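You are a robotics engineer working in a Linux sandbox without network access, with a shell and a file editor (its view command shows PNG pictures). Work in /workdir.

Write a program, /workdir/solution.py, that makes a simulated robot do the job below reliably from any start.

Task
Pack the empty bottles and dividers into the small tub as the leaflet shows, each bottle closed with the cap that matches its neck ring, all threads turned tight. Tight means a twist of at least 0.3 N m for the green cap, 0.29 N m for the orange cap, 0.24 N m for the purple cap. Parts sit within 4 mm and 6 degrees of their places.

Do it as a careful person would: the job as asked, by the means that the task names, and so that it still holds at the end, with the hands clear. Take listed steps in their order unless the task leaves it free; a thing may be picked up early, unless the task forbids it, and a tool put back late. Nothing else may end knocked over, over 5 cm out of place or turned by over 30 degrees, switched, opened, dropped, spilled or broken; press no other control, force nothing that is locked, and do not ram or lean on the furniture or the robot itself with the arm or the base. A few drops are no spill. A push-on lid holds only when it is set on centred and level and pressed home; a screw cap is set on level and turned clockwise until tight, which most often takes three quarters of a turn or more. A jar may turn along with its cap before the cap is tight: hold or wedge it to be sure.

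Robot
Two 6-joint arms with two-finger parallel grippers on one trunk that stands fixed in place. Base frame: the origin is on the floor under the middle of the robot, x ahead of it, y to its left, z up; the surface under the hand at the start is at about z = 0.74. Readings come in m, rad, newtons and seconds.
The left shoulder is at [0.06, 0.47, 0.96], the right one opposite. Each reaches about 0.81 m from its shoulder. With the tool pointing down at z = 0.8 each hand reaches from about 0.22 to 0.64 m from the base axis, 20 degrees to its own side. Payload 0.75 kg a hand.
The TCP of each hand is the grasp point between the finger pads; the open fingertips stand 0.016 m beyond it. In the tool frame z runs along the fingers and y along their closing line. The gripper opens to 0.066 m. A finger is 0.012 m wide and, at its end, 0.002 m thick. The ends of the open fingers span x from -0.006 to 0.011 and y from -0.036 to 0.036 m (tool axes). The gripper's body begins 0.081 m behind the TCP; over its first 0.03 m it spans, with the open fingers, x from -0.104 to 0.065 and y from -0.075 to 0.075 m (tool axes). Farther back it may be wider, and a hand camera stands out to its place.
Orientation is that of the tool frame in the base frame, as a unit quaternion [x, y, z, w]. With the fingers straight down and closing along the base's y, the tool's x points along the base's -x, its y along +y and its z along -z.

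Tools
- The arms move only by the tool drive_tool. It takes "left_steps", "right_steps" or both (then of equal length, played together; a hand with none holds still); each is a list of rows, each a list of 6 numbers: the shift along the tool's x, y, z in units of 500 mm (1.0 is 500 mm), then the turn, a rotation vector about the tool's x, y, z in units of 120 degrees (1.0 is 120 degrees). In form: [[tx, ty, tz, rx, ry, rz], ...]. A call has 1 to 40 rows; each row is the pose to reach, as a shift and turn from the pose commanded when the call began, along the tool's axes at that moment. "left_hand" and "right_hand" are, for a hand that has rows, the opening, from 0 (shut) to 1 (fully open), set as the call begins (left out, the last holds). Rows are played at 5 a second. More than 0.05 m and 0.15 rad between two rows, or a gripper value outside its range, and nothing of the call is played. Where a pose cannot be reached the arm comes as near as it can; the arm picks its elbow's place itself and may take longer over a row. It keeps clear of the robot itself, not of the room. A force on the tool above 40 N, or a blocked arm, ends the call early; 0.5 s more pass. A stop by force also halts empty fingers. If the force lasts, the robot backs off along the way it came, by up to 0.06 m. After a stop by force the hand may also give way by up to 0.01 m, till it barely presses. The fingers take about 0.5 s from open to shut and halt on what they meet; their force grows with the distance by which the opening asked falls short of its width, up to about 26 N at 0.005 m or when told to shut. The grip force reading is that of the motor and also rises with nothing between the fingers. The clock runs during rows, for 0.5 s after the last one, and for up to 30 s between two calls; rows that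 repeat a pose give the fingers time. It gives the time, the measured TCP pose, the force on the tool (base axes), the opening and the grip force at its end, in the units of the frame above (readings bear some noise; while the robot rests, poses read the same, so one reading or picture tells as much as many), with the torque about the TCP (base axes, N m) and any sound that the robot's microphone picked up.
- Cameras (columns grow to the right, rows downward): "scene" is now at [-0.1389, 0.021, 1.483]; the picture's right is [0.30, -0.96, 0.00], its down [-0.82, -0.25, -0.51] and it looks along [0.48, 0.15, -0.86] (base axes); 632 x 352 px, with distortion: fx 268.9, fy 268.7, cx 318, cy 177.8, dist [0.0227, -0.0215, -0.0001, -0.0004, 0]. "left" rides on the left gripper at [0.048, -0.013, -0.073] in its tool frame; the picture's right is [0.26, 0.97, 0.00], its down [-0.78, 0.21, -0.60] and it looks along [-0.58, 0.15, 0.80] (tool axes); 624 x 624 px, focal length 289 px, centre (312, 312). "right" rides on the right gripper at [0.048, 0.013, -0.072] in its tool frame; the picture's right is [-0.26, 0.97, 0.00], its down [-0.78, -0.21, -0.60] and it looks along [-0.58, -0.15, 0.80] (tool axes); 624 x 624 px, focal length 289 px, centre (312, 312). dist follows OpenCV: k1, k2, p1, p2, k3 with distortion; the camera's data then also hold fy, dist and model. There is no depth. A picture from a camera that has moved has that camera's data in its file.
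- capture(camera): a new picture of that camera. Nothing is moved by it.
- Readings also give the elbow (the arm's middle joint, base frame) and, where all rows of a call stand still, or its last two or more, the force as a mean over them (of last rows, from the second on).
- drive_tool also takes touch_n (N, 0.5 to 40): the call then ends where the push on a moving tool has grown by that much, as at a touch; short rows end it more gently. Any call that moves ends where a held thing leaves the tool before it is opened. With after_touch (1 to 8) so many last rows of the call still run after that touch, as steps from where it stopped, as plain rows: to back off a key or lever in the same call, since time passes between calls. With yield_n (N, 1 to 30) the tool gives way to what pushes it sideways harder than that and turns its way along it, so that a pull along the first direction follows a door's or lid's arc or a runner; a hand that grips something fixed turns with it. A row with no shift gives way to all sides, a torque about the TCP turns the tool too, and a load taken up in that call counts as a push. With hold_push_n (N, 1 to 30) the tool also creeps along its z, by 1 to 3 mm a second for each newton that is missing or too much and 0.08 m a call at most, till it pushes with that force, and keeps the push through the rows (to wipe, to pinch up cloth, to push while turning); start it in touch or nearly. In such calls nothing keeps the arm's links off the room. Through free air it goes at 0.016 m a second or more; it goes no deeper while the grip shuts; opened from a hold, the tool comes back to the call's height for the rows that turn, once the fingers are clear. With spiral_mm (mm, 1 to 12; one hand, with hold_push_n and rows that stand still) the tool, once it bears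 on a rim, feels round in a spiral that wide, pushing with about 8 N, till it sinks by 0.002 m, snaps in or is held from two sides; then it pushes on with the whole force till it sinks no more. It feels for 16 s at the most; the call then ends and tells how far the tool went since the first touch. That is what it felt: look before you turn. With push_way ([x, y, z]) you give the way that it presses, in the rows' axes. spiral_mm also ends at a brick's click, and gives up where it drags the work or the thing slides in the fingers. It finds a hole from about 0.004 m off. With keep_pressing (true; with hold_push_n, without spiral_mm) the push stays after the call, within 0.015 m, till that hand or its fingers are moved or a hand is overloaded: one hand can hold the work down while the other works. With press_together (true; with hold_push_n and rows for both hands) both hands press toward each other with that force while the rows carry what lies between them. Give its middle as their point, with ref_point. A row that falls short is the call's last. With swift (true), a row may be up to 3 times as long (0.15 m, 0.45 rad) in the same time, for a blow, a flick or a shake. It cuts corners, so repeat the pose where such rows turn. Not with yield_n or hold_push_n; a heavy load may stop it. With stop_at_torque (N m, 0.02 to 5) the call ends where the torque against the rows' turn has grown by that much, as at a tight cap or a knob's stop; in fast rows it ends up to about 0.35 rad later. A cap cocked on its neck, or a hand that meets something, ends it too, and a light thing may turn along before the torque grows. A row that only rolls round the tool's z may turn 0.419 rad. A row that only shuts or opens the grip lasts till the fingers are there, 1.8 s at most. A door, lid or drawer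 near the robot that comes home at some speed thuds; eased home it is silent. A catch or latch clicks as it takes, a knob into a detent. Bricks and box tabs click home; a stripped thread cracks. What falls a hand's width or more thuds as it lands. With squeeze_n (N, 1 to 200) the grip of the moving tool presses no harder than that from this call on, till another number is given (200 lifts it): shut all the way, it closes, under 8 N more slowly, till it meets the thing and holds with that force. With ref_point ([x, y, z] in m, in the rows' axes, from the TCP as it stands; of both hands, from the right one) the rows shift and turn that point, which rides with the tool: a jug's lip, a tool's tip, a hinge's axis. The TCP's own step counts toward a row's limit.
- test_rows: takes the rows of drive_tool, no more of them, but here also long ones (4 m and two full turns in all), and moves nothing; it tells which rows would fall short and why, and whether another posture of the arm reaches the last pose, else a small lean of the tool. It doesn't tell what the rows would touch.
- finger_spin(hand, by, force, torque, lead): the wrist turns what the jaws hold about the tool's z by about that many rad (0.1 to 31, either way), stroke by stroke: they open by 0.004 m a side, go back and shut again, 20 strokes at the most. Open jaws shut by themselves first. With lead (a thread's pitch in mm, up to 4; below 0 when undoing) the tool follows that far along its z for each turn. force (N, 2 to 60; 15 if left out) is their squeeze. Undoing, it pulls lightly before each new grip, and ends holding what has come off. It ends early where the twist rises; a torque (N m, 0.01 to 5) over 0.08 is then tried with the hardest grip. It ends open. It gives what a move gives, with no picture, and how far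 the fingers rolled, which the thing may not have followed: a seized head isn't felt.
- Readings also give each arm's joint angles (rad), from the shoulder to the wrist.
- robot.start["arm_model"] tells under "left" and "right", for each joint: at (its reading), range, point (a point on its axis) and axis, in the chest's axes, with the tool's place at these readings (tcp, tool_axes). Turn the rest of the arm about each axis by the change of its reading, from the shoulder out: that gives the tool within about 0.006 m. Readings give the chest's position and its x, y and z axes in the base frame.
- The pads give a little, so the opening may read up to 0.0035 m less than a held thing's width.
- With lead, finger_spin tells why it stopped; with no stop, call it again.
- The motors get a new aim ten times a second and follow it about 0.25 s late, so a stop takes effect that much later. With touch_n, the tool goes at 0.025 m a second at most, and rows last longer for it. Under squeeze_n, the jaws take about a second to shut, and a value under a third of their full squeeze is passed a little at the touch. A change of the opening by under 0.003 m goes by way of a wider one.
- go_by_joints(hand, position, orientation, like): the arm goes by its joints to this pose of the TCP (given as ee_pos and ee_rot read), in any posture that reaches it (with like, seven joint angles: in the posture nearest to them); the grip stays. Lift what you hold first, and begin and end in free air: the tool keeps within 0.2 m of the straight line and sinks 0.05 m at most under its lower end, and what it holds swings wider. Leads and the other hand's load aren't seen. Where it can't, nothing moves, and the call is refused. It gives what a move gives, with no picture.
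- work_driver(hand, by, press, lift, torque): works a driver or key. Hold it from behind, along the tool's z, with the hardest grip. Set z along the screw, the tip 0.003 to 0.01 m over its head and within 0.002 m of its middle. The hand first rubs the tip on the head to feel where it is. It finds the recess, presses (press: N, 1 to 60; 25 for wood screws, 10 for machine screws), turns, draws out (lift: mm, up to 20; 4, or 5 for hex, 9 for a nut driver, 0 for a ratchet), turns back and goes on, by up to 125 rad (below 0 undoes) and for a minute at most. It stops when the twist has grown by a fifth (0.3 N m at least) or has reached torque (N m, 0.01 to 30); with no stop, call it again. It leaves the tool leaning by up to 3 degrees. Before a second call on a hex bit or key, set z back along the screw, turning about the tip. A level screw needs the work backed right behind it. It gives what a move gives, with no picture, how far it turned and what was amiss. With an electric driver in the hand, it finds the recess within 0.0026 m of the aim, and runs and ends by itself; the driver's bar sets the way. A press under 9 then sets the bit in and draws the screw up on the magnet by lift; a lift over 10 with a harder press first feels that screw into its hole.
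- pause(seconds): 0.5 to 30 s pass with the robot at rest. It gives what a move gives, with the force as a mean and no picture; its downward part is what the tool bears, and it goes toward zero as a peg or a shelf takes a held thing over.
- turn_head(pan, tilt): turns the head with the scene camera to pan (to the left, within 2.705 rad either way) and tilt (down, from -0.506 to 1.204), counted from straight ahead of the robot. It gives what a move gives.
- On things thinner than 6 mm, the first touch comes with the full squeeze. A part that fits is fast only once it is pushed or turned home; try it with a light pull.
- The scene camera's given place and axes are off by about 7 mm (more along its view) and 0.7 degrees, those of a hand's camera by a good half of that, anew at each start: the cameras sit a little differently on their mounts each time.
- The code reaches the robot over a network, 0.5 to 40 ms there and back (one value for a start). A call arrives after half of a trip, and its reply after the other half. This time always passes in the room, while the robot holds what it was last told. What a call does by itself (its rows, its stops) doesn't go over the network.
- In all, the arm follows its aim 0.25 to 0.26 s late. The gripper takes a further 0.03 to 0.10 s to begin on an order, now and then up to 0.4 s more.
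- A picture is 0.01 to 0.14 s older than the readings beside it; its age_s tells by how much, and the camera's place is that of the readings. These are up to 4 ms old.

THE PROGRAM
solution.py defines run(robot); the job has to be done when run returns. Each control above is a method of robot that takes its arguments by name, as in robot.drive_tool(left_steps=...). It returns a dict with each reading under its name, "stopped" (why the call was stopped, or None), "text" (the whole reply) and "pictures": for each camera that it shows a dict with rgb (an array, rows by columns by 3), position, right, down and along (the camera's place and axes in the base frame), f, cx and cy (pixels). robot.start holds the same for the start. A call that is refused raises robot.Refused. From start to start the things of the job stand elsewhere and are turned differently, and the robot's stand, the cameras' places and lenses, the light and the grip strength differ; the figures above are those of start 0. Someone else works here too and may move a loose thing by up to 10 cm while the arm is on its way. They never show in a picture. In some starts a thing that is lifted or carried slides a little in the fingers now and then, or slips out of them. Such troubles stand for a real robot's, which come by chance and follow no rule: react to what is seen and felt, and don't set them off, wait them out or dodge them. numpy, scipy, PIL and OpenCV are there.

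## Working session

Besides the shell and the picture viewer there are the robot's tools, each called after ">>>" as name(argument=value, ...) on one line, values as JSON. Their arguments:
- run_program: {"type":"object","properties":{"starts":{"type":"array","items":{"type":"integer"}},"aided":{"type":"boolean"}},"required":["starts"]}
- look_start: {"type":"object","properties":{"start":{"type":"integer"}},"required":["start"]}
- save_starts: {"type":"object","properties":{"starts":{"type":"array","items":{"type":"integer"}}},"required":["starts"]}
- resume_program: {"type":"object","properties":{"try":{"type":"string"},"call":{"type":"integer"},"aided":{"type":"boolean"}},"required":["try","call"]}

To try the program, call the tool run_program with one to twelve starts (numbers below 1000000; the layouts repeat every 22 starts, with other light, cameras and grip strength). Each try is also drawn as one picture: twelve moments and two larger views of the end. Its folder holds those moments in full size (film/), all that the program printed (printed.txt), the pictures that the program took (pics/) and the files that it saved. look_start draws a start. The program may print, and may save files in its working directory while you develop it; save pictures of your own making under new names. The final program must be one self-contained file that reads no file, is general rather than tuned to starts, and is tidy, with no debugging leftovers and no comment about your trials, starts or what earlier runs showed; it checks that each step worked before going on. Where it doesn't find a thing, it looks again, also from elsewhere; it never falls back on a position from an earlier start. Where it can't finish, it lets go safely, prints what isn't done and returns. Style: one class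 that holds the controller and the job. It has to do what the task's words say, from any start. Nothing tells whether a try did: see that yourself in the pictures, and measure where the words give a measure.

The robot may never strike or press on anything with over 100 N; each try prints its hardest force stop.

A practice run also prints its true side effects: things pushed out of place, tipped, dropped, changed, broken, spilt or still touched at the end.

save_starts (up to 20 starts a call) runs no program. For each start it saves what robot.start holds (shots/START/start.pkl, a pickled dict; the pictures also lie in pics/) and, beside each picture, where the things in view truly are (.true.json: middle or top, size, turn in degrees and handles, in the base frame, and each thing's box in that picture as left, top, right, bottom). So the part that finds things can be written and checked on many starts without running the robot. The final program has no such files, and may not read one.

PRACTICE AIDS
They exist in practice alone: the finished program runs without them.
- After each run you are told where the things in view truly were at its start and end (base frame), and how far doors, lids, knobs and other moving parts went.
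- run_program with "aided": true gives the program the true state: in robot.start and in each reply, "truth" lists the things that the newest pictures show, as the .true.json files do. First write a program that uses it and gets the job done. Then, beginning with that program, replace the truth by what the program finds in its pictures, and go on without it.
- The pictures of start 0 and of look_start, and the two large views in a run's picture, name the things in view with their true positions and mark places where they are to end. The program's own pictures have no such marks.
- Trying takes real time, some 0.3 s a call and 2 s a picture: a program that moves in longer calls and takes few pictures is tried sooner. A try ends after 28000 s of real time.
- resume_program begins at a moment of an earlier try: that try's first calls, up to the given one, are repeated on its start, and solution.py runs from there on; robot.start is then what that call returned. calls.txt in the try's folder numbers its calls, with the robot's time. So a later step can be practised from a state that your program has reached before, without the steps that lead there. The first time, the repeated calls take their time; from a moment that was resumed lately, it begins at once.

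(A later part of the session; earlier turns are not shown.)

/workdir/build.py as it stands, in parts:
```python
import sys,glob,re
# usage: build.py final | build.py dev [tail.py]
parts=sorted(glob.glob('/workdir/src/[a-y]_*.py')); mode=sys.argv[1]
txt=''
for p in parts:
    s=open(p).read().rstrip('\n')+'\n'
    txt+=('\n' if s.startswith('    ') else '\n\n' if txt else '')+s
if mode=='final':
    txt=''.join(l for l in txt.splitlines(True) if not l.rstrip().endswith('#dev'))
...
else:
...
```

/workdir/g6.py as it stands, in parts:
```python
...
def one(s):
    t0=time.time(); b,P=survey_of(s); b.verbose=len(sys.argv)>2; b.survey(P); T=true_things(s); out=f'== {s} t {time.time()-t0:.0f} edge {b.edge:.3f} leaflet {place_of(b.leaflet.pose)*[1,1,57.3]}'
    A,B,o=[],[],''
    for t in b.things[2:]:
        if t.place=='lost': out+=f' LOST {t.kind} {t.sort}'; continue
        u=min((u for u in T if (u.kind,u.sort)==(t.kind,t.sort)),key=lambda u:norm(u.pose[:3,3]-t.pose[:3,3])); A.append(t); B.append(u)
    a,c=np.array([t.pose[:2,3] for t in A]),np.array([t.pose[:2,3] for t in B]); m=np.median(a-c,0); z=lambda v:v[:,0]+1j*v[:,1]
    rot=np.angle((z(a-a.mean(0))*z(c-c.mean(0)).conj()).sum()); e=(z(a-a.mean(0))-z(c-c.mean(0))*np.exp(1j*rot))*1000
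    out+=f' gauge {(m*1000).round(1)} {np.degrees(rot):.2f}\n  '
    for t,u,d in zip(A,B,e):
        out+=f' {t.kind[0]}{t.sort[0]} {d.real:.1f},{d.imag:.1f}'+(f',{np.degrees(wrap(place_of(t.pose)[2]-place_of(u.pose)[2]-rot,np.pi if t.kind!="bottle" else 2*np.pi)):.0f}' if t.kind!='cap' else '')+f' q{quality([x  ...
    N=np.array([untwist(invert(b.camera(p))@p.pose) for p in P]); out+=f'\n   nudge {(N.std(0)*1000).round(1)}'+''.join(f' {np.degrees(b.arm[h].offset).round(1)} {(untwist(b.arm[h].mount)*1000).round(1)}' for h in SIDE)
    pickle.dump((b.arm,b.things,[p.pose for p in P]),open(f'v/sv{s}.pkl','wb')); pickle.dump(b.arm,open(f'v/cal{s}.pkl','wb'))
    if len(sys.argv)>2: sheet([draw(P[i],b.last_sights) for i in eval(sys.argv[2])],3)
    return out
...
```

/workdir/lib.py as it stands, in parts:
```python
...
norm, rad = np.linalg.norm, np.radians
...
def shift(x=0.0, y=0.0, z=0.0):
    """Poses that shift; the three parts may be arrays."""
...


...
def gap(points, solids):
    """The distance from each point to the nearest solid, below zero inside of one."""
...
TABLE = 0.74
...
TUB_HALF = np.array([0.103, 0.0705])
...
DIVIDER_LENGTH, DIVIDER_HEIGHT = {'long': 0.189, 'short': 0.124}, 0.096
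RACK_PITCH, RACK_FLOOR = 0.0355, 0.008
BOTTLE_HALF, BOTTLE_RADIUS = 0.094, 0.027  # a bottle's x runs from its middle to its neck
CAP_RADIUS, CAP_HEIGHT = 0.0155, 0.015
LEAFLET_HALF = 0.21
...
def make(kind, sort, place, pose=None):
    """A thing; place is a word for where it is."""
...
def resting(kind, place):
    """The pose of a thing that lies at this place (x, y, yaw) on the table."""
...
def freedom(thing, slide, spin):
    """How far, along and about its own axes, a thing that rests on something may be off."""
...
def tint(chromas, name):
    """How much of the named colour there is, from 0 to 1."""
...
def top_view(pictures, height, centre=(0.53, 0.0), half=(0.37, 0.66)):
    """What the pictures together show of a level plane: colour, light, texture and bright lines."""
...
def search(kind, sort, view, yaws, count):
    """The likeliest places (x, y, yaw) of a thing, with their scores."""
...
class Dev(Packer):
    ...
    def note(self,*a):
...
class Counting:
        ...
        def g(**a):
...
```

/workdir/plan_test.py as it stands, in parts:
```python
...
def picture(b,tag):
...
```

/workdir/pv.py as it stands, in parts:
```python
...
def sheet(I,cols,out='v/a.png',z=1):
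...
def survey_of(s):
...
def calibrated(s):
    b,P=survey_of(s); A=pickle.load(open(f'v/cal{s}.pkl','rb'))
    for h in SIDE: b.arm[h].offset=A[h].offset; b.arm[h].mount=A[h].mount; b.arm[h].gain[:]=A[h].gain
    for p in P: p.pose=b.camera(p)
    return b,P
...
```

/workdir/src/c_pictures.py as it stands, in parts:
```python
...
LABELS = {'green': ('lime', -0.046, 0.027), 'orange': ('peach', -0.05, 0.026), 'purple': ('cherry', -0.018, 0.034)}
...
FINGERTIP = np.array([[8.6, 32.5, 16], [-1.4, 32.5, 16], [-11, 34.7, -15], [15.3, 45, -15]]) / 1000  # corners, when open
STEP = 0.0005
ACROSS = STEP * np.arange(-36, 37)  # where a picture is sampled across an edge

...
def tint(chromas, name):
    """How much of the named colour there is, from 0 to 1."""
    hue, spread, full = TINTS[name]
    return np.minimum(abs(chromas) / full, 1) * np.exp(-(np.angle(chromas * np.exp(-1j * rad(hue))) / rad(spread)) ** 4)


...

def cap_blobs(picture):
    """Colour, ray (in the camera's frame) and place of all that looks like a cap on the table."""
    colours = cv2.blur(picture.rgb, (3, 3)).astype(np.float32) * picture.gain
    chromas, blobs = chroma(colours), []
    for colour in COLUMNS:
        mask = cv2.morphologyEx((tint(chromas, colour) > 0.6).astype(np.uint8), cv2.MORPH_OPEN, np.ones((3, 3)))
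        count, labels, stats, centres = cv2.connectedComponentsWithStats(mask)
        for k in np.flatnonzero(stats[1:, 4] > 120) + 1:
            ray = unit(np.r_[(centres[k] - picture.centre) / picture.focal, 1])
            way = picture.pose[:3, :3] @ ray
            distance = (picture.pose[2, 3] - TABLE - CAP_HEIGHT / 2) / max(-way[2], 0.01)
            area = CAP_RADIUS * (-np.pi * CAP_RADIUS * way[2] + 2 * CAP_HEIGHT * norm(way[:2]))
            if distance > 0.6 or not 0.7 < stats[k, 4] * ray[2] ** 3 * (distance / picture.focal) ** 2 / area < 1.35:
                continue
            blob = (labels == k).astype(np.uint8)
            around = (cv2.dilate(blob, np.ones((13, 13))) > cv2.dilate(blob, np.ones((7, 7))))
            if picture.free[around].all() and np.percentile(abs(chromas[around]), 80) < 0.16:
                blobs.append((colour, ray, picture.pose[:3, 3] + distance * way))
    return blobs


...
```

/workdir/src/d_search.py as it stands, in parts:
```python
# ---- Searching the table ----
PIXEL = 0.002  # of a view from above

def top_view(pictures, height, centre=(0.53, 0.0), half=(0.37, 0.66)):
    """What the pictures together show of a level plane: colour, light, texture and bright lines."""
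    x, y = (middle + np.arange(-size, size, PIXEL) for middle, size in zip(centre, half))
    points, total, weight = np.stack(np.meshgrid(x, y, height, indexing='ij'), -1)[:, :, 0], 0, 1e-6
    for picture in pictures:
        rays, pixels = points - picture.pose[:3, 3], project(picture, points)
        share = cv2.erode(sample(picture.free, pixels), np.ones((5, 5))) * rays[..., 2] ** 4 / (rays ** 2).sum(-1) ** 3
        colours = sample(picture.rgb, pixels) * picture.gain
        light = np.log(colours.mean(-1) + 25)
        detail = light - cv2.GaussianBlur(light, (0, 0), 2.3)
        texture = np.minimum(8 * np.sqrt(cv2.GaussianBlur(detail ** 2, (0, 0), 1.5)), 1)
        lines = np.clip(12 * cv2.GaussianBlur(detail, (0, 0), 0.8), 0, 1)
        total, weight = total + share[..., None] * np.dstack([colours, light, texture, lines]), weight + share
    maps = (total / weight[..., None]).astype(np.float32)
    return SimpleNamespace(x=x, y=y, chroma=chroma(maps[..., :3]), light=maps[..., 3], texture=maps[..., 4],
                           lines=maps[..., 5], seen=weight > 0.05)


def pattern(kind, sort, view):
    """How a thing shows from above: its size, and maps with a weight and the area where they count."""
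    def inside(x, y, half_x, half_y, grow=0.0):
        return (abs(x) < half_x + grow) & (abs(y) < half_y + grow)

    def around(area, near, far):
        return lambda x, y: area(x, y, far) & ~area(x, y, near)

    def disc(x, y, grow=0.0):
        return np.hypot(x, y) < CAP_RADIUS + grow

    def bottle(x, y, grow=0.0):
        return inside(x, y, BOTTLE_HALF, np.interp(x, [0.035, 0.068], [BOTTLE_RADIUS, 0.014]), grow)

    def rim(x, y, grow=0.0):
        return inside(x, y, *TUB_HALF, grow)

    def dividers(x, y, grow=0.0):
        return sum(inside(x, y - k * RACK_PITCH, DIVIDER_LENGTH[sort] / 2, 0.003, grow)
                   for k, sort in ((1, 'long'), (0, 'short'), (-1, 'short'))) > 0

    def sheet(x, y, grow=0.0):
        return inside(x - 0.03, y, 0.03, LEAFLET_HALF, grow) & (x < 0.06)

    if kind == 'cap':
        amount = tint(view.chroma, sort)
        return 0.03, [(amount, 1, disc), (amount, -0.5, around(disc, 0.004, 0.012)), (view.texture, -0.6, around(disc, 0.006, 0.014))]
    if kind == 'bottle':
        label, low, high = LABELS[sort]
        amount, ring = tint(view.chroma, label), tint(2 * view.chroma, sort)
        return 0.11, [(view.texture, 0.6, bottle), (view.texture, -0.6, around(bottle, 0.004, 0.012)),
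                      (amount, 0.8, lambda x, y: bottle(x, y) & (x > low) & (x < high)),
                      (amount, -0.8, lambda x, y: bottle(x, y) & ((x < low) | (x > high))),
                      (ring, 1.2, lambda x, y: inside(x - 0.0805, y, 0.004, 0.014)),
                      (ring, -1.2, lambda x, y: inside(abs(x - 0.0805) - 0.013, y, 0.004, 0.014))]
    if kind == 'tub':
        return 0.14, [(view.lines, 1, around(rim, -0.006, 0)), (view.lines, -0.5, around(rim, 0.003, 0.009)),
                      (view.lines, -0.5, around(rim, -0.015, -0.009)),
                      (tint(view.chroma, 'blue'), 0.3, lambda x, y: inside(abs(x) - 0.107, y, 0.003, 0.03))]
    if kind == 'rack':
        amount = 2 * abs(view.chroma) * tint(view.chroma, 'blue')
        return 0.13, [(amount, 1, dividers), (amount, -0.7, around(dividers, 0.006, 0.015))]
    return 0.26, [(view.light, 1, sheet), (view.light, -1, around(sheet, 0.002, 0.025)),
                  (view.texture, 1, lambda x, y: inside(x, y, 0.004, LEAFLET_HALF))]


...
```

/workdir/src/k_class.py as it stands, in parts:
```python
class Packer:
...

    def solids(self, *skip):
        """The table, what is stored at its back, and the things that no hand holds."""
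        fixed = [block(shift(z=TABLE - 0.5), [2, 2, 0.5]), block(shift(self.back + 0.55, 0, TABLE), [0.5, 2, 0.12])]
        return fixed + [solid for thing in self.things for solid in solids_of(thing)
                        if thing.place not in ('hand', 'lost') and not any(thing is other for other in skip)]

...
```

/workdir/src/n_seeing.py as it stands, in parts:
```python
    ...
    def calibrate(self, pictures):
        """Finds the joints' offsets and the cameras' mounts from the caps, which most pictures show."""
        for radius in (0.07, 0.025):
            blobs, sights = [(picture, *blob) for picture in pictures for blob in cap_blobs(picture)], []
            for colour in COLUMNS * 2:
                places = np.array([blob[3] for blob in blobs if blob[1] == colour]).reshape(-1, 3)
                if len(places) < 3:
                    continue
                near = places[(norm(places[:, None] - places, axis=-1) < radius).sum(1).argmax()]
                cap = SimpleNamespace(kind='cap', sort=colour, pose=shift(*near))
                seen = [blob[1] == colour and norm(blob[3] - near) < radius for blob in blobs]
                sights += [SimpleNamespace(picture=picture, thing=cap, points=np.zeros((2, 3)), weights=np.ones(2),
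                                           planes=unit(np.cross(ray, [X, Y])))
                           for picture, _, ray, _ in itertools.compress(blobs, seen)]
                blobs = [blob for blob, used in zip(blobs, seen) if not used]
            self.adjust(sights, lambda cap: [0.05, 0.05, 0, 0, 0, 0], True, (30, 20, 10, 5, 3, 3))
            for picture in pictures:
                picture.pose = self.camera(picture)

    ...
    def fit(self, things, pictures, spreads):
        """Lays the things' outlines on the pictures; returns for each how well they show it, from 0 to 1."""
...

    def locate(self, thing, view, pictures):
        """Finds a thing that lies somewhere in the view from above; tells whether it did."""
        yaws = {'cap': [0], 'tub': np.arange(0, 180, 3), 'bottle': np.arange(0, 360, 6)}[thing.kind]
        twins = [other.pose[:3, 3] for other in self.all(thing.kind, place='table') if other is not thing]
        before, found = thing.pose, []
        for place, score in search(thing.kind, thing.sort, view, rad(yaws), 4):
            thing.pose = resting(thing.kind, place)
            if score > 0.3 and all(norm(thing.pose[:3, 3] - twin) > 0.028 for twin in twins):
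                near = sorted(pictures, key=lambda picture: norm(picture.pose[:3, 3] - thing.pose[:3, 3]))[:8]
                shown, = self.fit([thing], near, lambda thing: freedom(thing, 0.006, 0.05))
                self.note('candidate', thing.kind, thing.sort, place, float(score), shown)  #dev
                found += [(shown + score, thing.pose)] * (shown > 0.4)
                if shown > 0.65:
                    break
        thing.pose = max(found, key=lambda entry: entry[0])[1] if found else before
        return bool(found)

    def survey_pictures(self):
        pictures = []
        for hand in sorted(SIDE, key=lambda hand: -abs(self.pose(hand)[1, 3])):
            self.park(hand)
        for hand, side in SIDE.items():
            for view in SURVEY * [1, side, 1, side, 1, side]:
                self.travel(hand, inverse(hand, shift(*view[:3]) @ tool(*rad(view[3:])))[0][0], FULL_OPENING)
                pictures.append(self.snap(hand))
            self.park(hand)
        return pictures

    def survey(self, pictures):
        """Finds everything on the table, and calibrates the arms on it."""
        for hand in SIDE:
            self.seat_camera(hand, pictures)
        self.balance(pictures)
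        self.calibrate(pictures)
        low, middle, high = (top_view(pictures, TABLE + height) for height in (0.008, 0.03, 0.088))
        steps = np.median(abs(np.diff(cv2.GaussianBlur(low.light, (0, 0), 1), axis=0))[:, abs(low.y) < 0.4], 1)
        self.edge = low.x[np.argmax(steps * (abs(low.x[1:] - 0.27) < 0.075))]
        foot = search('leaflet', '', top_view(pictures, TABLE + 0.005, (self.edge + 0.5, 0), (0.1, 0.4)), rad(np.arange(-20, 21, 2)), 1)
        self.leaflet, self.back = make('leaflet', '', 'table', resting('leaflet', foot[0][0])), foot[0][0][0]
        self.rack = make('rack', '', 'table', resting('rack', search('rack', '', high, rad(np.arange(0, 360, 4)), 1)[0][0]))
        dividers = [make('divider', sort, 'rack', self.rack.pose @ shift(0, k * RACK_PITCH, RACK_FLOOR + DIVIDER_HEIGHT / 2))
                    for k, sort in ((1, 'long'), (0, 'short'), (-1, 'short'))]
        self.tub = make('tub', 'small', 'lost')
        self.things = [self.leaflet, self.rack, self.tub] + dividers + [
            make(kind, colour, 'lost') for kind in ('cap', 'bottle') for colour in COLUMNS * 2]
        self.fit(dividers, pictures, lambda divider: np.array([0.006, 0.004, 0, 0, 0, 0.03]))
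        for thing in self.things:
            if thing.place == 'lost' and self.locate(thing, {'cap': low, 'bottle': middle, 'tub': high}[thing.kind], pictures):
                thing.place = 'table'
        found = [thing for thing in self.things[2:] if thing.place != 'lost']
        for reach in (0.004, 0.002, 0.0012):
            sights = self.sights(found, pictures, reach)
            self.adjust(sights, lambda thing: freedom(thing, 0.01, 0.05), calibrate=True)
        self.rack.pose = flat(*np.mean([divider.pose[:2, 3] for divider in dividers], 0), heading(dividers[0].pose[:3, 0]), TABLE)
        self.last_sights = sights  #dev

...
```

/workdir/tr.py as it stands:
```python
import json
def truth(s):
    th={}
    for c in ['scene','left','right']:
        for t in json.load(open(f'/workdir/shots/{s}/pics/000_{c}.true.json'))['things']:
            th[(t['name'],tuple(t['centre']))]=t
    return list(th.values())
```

```bash
cd /workdir; cat > g9.py <<'E'
from pv import *
I=[]
for s in (0,5,7):
    b,P=calibrated(s); v=top_view(P,0.77,(0.55,-0.05),(0.22,0.3)); g=lambda a:np.repeat(np.clip(a*255,0,255).astype(np.uint8)[::-1,::-1,None],3,2)
    I+=[g(v.light-4),g(v.texture),g(tint(v.chroma,'cherry')),g(tint(2*v.chroma,'purple'))]
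    print([(p.round(2),round(float(q),2)) for p,q in search('bottle','purple',v,rad(np.arange(0,360,6)),5)])
sheet(I,4,z=1.2)
import cProfile,pstats
b,P=survey_of(9); pr=cProfile.Profile(); pr.runcall(b.survey,P); pstats.Stats(pr).sort_stats('cumtime').print_stats(22)
E
sed -i 's/b.arm\[h\].mount=A\[h\].mount;/b.arm[h].mount=A[h].mount; b.arm[h].seat=A[h].seat;/' pv.py; OMP_NUM_THREADS=1 python3 g9.py | cut -c1-200 | grep -v '^$'
```

```text
[(array([0.68, 0.06, 4.71]), 0.75), (array([ 0.53, -0.08,  0.1 ]), 0.73), (array([0.75, 0.03, 3.87]), 0.72), (array([0.72, 0.05, 4.19]), 0.72), (array([ 0.76, -0.02,  3.14]), 0.71)]
[(array([ 0.46, -0.35,  3.14]), 0.65), (array([ 0.55, -0.13,  0.  ]), 0.64), (array([ 0.36, -0.25,  4.71]), 0.58), (array([ 0.44, -0.29,  3.77]), 0.52), (array([ 0.46, -0.13,  0.31]), 0.51)]
[(array([ 0.72, -0.13,  5.24]), 0.81), (array([0.51, 0.25, 0.1 ]), 0.67), (array([ 0.68, -0.22,  0.21]), 0.64), (array([ 0.77, -0.28,  1.68]), 0.62), (array([ 0.58, -0.14,  0.1 ]), 0.6)]
         7594408 function calls in 54.425 seconds
   Ordered by: cumulative time
   List reduced from 355 to 22 due to restriction <22>
   ncalls  tottime  percall  cumtime  percall filename:lineno(function)
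        1    0.003    0.003   54.425   54.425 /workdir/lib.py:1013(survey)
       13    0.003    0.000   33.702    2.592 /workdir/lib.py:985(locate)
     3634    0.390    0.000   27.086    0.007 {built-in method builtins.sum}
       15    1.078    0.072   27.022    1.801 /workdir/lib.py:552(search)
     1881    0.059    0.000   24.759    0.013 /workdir/lib.py:563(<genexpr>)
     1344   23.903    0.018   23.903    0.018 {filter2D}
       89    0.035    0.000   11.888    0.134 /workdir/lib.py:966(sights)
     1481    0.506    0.000   11.320    0.008 /workdir/lib.py:426(trace_edges)
       28    0.009    0.000   10.420    0.372 /workdir/lib.py:971(fit)
        1    0.002    0.002    5.703    5.703 /workdir/lib.py:930(calibrate)
        4    2.955    0.739    5.281    1.320 /workdir/lib.py:488(top_view)
       44    0.302    0.007    5.237    0.119 /workdir/lib.py:338(cap_blobs)
        4    0.006    0.002    4.996    1.249 /workdir/lib.py:1019(<genexpr>)
     1253    4.564    0.004    4.957    0.004 /workdir/lib.py:322(tint)
       61    0.411    0.007    3.631    0.060 /workdir/lib.py:870(adjust)
     3485    1.248    0.000    3.325    0.001 /workdir/lib.py:328(hidden)
     3485    0.290    0.000    2.099    0.001 /workdir/lib.py:389(outline)
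     2827    0.124    0.000    1.998    0.001 /workdir/lib.py:406(edge_strength)
    11308    0.305    0.000    1.902    0.000 /workdir/lib.py:436(<genexpr>)
    14969    1.901    0.000    1.901    0.000 /workdir/lib.py:291(project)
   341838    1.809    0.000    1.809    0.000 {method 'reduce' of 'numpy.ufunc' objects}
     8503    0.203    0.000    1.604    0.000 /workdir/lib.py:312(colours_at)
```

View /workdir/v/a.png

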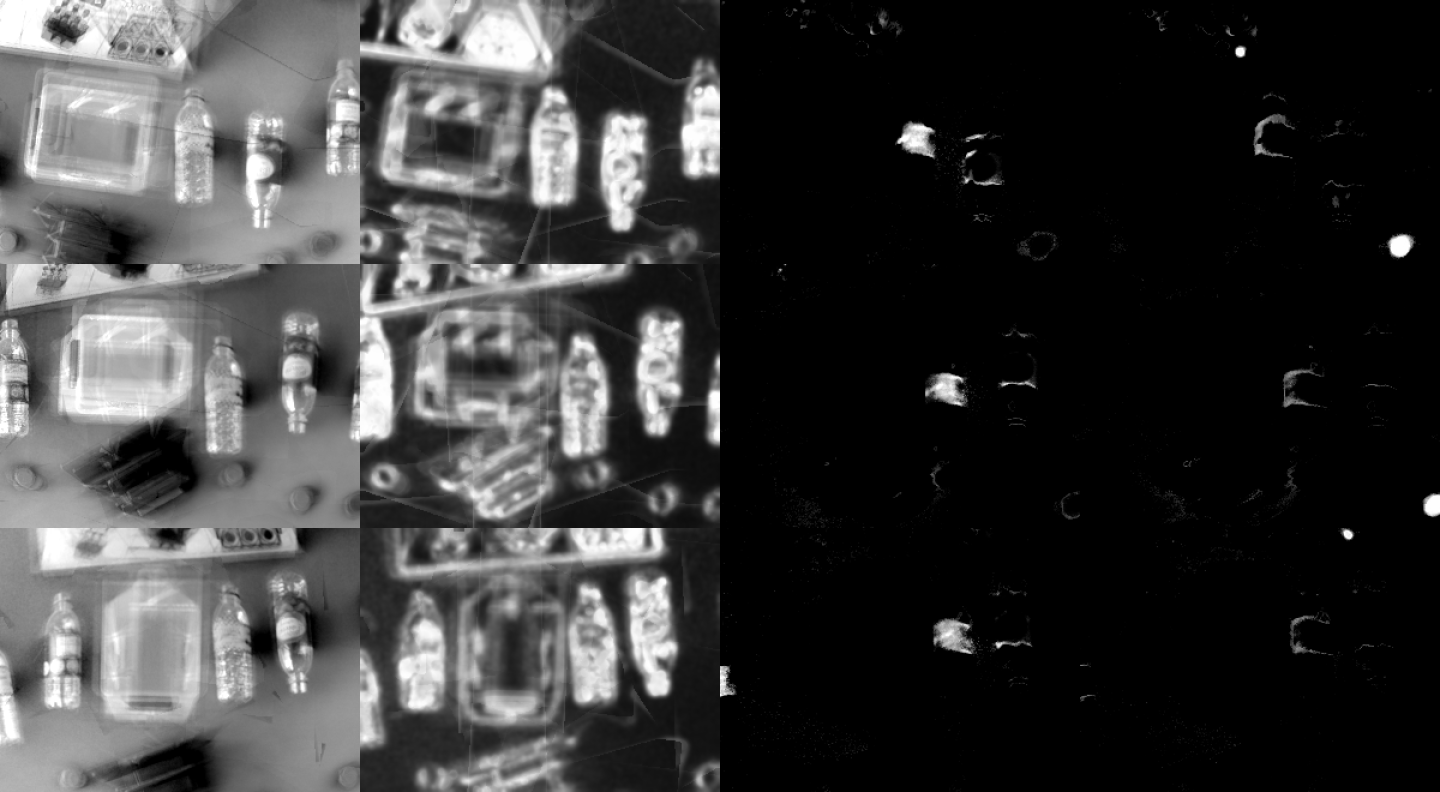

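```bash
cd /workdir; python3 - <<'E'
p='/workdir/src/d_search.py'; s=open(p).read()
a=s.index('def pattern'); 
s=s[:a]+'''def pattern(kind, sort, view):
    """How a thing shows from above: its size, and maps with the areas where they are high and where low."""
    def inside(x, y, half_x, half_y, grow=0.0):
        return (abs(x) < half_x + grow) & (abs(y) < half_y + grow)

    def around(area, near, far):
        return lambda x, y: area(x, y, far) & ~area(x, y, near)

    def disc(x, y, grow=0.0):
        return np.hypot(x, y) < CAP_RADIUS + grow

    def bottle(x, y, grow=0.0):
        return inside(x, y, BOTTLE_HALF, np.interp(x, [0.035, 0.068], [BOTTLE_RADIUS, 0.014]), grow)

    def label(x, y):
        return bottle(x, y) & (x > LABELS[sort][1]) & (x < LABELS[sort][2])

    def rim(x, y, grow=0.0):
        return inside(x, y, *TUB_HALF, grow)

    def dividers(x, y, grow=0.0):
        return sum(inside(x, y - k * RACK_PITCH, DIVIDER_LENGTH[sort] / 2, 0.003, grow)
                   for k, sort in ((1, 'long'), (0, 'short'), (-1, 'short'))) > 0

    def sheet(x, y, grow=0.0):
        return inside(x - 0.03, y, 0.03, LEAFLET_HALF, grow) & (x < 0.06)

    if kind == 'cap':
        return 0.03, [(tint(view.chroma, sort), disc, around(disc, 0.004, 0.012))]
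    if kind == 'bottle':
        return 0.11, [(view.texture, bottle, around(bottle, 0.004, 0.012)),
                      (tint(view.chroma, LABELS[sort][0]), label, lambda x, y: bottle(x, y, 0.01) & ~label(x, y))]
    if kind == 'tub':
        return 0.14, [(view.lines, around(rim, -0.006, 0), lambda x, y: around(rim, -0.015, 0.009)(x, y) & ~around(rim, -0.009, 0.003)(x, y))]
    if kind == 'rack':
        return 0.13, [(2 * abs(view.chroma) * tint(view.chroma, 'blue'), dividers, around(dividers, 0.006, 0.015))]
    return 0.26, [(view.light, sheet, around(sheet, 0.002, 0.025)),
                  (view.texture, around(sheet, -0.005, 0.005), around(sheet, 0.012, 0.025))]


def search(kind, sort, view, yaws, allowed):
    """The likeliest places (x, y, yaw) of a thing within the allowed part of the view, with their scores."""
    size, terms = pattern(kind, sort, view)
    offsets = PIXEL * np.arange(-round(size / PIXEL), round(size / PIXEL) + 1)
    x, y = np.meshgrid(offsets, offsets, indexing='ij')
    best, best_yaw = np.zeros(view.light.shape), np.zeros(view.light.shape)
    for yaw in yaws:
        local, score = (x * np.cos(yaw) + y * np.sin(yaw), y * np.cos(yaw) - x * np.sin(yaw)), allowed & view.seen
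        for values, high, low in terms:
            high, low = high(*local), low(*local)
            kernel = (high / high.sum() - low / low.sum()).astype(np.float32)
            contrast = cv2.filter2D(values.astype(np.float32), -1, kernel, borderType=cv2.BORDER_REPLICATE)
            score = score * np.maximum(contrast, 0) ** (1 / len(terms))
        best, best_yaw = np.maximum(best, score), np.where(score > best, yaw, best_yaw)
    rows, columns = np.nonzero((best == ndimage.maximum_filter(best, 15)) & (best > 0.1))
    order = np.argsort(-best[rows, columns])[:3]
    return [(np.array([*view.points[i, j, :2], best_yaw[i, j]]), best[i, j]) for i, j in zip(rows[order], columns[order])]
'''
s=s.replace("PIXEL = 0.002 ","PIXEL = 0.003 ").replace("(0, 0), 2.3)","(0, 0), 1.6)").replace("(0, 0), 1.5)), 1)","(0, 0), 1)), 1)").replace("GaussianBlur(detail, (0, 0), 0.8)","GaussianBlur(detail, (0, 0), 0.6)").replace("SimpleNamespace(x=x, y=y, chroma","SimpleNamespace(points=points, chroma").replace("np.ones((5, 5))","np.ones((3, 3))")
open(p,'w').write(s)

p='/workdir/src/c_pictures.py'; s=open(p).read()
s=s.replace("""    return np.minimum(abs(chromas) / full, 1) * np.exp(-(np.angle(chromas * np.exp(-1j * rad(hue))) / rad(spread)) ** 4)
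""","""    strength = abs(chromas) + 1e-6
    off = (1 - (chromas * complex(np.exp(-1j * rad(hue)))).real / strength) / float(1 - np.cos(rad(spread)))
    return np.minimum(strength / full, 1) * np.exp(-np.minimum(off * off, 20))
""")
s=s.replace('''def cap_blobs(picture):
    """Colour, ray (in the camera's frame) and place of all that looks like a cap on the table."""''','''def cap_place(picture, ray):
    """Where a cap lies that is seen along this ray (in the camera's frame)."""
    way = picture.pose[:3, :3] @ ray
    return picture.pose[:3, 3] + way * (picture.pose[2, 3] - TABLE - CAP_HEIGHT / 2) / max(-way[2], 0.01)


def cap_blobs(picture):
    """Colour and ray of all that looks like a cap on the table."""''')
s=s.replace('''            way = picture.pose[:3, :3] @ ray
            distance = (picture.pose[2, 3] - TABLE - CAP_HEIGHT / 2) / max(-way[2], 0.01)
''','''            way, distance = picture.pose[:3, :3] @ ray, norm(cap_place(picture, ray) - picture.pose[:3, 3])
''').replace("blobs.append((colour, ray, picture.pose[:3, 3] + distance * way))","blobs.append((colour, ray))").replace("(tint(chromas, colour) > 0.6)","(tint(chromas, colour) > 0.55)")
open(p,'w').write(s)

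p='/workdir/src/n_seeing.py'; s=open(p).read()
s=s.replace('''        for radius in (0.07, 0.025):
            blobs, sights = [(picture, *blob) for picture in pictures for blob in cap_blobs(picture)], []
''','''        found = [(picture, *blob) for picture in pictures for blob in cap_blobs(picture)]
        for radius in (0.07, 0.025):
            blobs, sights = [(picture, colour, ray, cap_place(picture, ray)) for picture, colour, ray in found], []
''').replace("cap = SimpleNamespace(kind='cap', sort=colour, pose=shift(*near))","cap = make('cap', colour, 'table', shift(*near))")
a=s.index('    def locate'); b=s.index('    def survey_pictures')
s=s[:a]+'''    def locate(self, thing, view, pictures):
        """Finds a thing that lies somewhere in the view from above; tells whether it did."""
        yaws = {'cap': [0], 'tub': np.arange(0, 180, 3), 'bottle': np.arange(0, 360, 6)}[thing.kind]
        free = gap(view.points * [1, 1, 0] + (TABLE + 0.008) * Z, self.solids(thing, *self.cargo(thing))[2:]) > 0.006
        before, found = thing.pose, []
        for place, score in search(thing.kind, thing.sort, view, rad(yaws), free):
            near = sorted(pictures, key=lambda picture: norm(picture.pose[:2, 3] - place[:2]))[:8]
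            for flip in (0, np.pi) if thing.kind == 'bottle' else (0,):
                thing.pose = resting(thing.kind, place + [0, 0, flip])
                shown, = self.fit([thing], near, lambda thing: freedom(thing, 0.007, 0.05))
                self.note('candidate', thing.kind, thing.sort, place, float(score), shown)  #dev
                found.append((shown, thing.pose))
            if max(shown for shown, _ in found) > SURE[thing.kind]:
                break
        shown, pose = max(found, key=lambda entry: entry[0], default=(0, None))
        thing.pose = pose if shown > 0.75 * SURE[thing.kind] else before
        return thing.pose is not before

'''+s[b:]
s=s.replace('''        steps = np.median(abs(np.diff(cv2.GaussianBlur(low.light, (0, 0), 1), axis=0))[:, abs(low.y) < 0.4], 1)
        self.edge = low.x[np.argmax(steps * (abs(low.x[1:] - 0.27) < 0.075))]
        foot = search('leaflet', '', top_view(pictures, TABLE + 0.005, (self.edge + 0.5, 0), (0.1, 0.4)), rad(np.arange(-20, 21, 2)), 1)
        self.leaflet, self.back = make('leaflet', '', 'table', resting('leaflet', foot[0][0])), foot[0][0][0]
        self.rack = make('rack', '', 'table', resting('rack', search('rack', '', high, rad(np.arange(0, 360, 4)), 1)[0][0]))
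''','''        x, y = low.points[..., 0], low.points[..., 1]
        steps = np.median(abs(np.diff(low.light, axis=0))[:, abs(y[0]) < 0.4], 1)
        self.edge = x[np.argmax(steps * (abs(x[1:, 0] - 0.27) < 0.075)), 0]
        foot = search('leaflet', '', low, rad(np.arange(-20, 21, 2)), (abs(x - self.edge - 0.48) < 0.1) & (abs(y) < 0.25))
        racks = search('rack', '', high, rad(np.arange(0, 360, 4)), x < self.edge + 0.4)
        if not foot or not racks:
            raise RuntimeError('the leaflet or the rack is not to be seen')
        self.leaflet, self.back = make('leaflet', '', 'table', resting('leaflet', foot[0][0])), foot[0][0][0]
        self.rack = make('rack', '', 'table', resting('rack', racks[0][0]))
''').replace("for kind in ('cap', 'bottle') for colour","for kind in ('bottle', 'cap') for colour")
open(p,'w').write(s)
p='/workdir/src/c_pictures.py'; s=open(p).read()
s=s.replace("STEP = 0.0005\n","SURE = {'tub': 0.55, 'divider': 0.55, 'cap': 0.7, 'bottle': 0.5}  # the share of its edges by which a thing is known\nSTEP = 0.0005\n")
open(p,'w').write(s)
p='/workdir/src/k_class.py'; s=open(p).read()
s=s.replace('''    def solids(self''','''    def cargo(self, thing):
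        """What sits in the thing and moves with it."""
        return [other for other in self.things if other.place == thing.kind]

    def solids(self''')
open(p,'w').write(s)
E
sed -i "s/b.verbose=len(sys.argv)>2;/b.log=[]; b.note=lambda *a:b.log.append(a);/; s/    N=np.array(\[untwist.*/    out+='\\\\n   '+' '.join(f'{a[1][0]}{a[2][0]}{a[4]:.2f}:{a[5]:.2f}' for a in b.log)/" g6.py; sed -i "s/out+=f' {t.kind\[0\]}{t.sort\[0\]} {d.real.*/out+=f' {t.kind[0]}{t.sort[0]} {abs(d):.1f}'*int(abs(d)>1.7)/" g6.py
python3 build.py dev; time OMP_NUM_THREADS=1 python3 g6.py STARTS
```

```text
multiprocessing.pool.RemoteTraceback: 
"""
Traceback (most recent call last):
  File "/workdir/g6.py", line 4, in one
    t0=time.time(); b,P=survey_of(s); b.log=[]; b.note=lambda *a:b.log.append(a); b.survey(P); T=true_things(s); out=f'== {s} t {time.time()-t0:.0f} edge {b.edge:.3f} leaflet {place_of(b.leaflet.pose)*[1,1,57.3]}'
                                                                                  ~~~~~~~~^^^
  File "/workdir/lib.py", line 1044, in survey
    if thing.place == 'lost' and self.locate(thing, {'cap': low, 'bottle': middle, 'tub': high}[thing.kind], pictures):
                                 ~~~~~~~~~~~^^^^^^^^^^^^^^^^^^^^^^^^^^^^^^^^^^^^^^^^^^^^^^^^^^^^^^^^^^^^^^^^^^^^^^^^^^
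  File "/workdir/lib.py", line 995, in locate
    free = gap(view.points * [1, 1, 0] + (TABLE + 0.008) * Z, self.solids(thing, *self.cargo(thing))[2:]) > 0.006
                                                              ~~~~~~~~~~~^^^^^^^^^^^^^^^^^^^^^^^^^^^
  File "/workdir/lib.py", line 600, in solids
    return fixed + [solid for thing in self.things for solid in solids_of(thing)
                                                                ~~~~~~~~~^^^^^^^
  File "/workdir/lib.py", line 217, in solids_of
    return [block(pose @ shift(*(side * (WALL + 0.002) * axis), RIM / 2), [*np.where(axis, 0.004, TUB_HALF), RIM / 2])
                  ~~~~~^~~~~~~~~~~~~~~~~~~~~~~~~~~~~~~~~~~~~~~~~~~~~~~~~
ValueError: matmul: Input operand 0 does not have enough dimensions (has 0, gufunc core with signature (n?,k),(k,m?)->(n?,m?) requires 1)
"""

The above exception was the direct cause of the following exception:

Traceback (most recent call last):
  File "/workdir/g6.py", line 19, in <module>
    with Pool(2) as p: print('\n'.join(p.map(one,eval(sys.argv[1]))))
                                       ~~~~~^^^^^^^^^^^^^^^^^^^^^^^
ValueError: matmul: Input operand 0 does not have enough dimensions (has 0, gufunc core with signature (n?,k),(k,m?)->(n?,m?) requires 1)

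real	0m21.878s
user	0m36.874s
sys	0m0.568s
```

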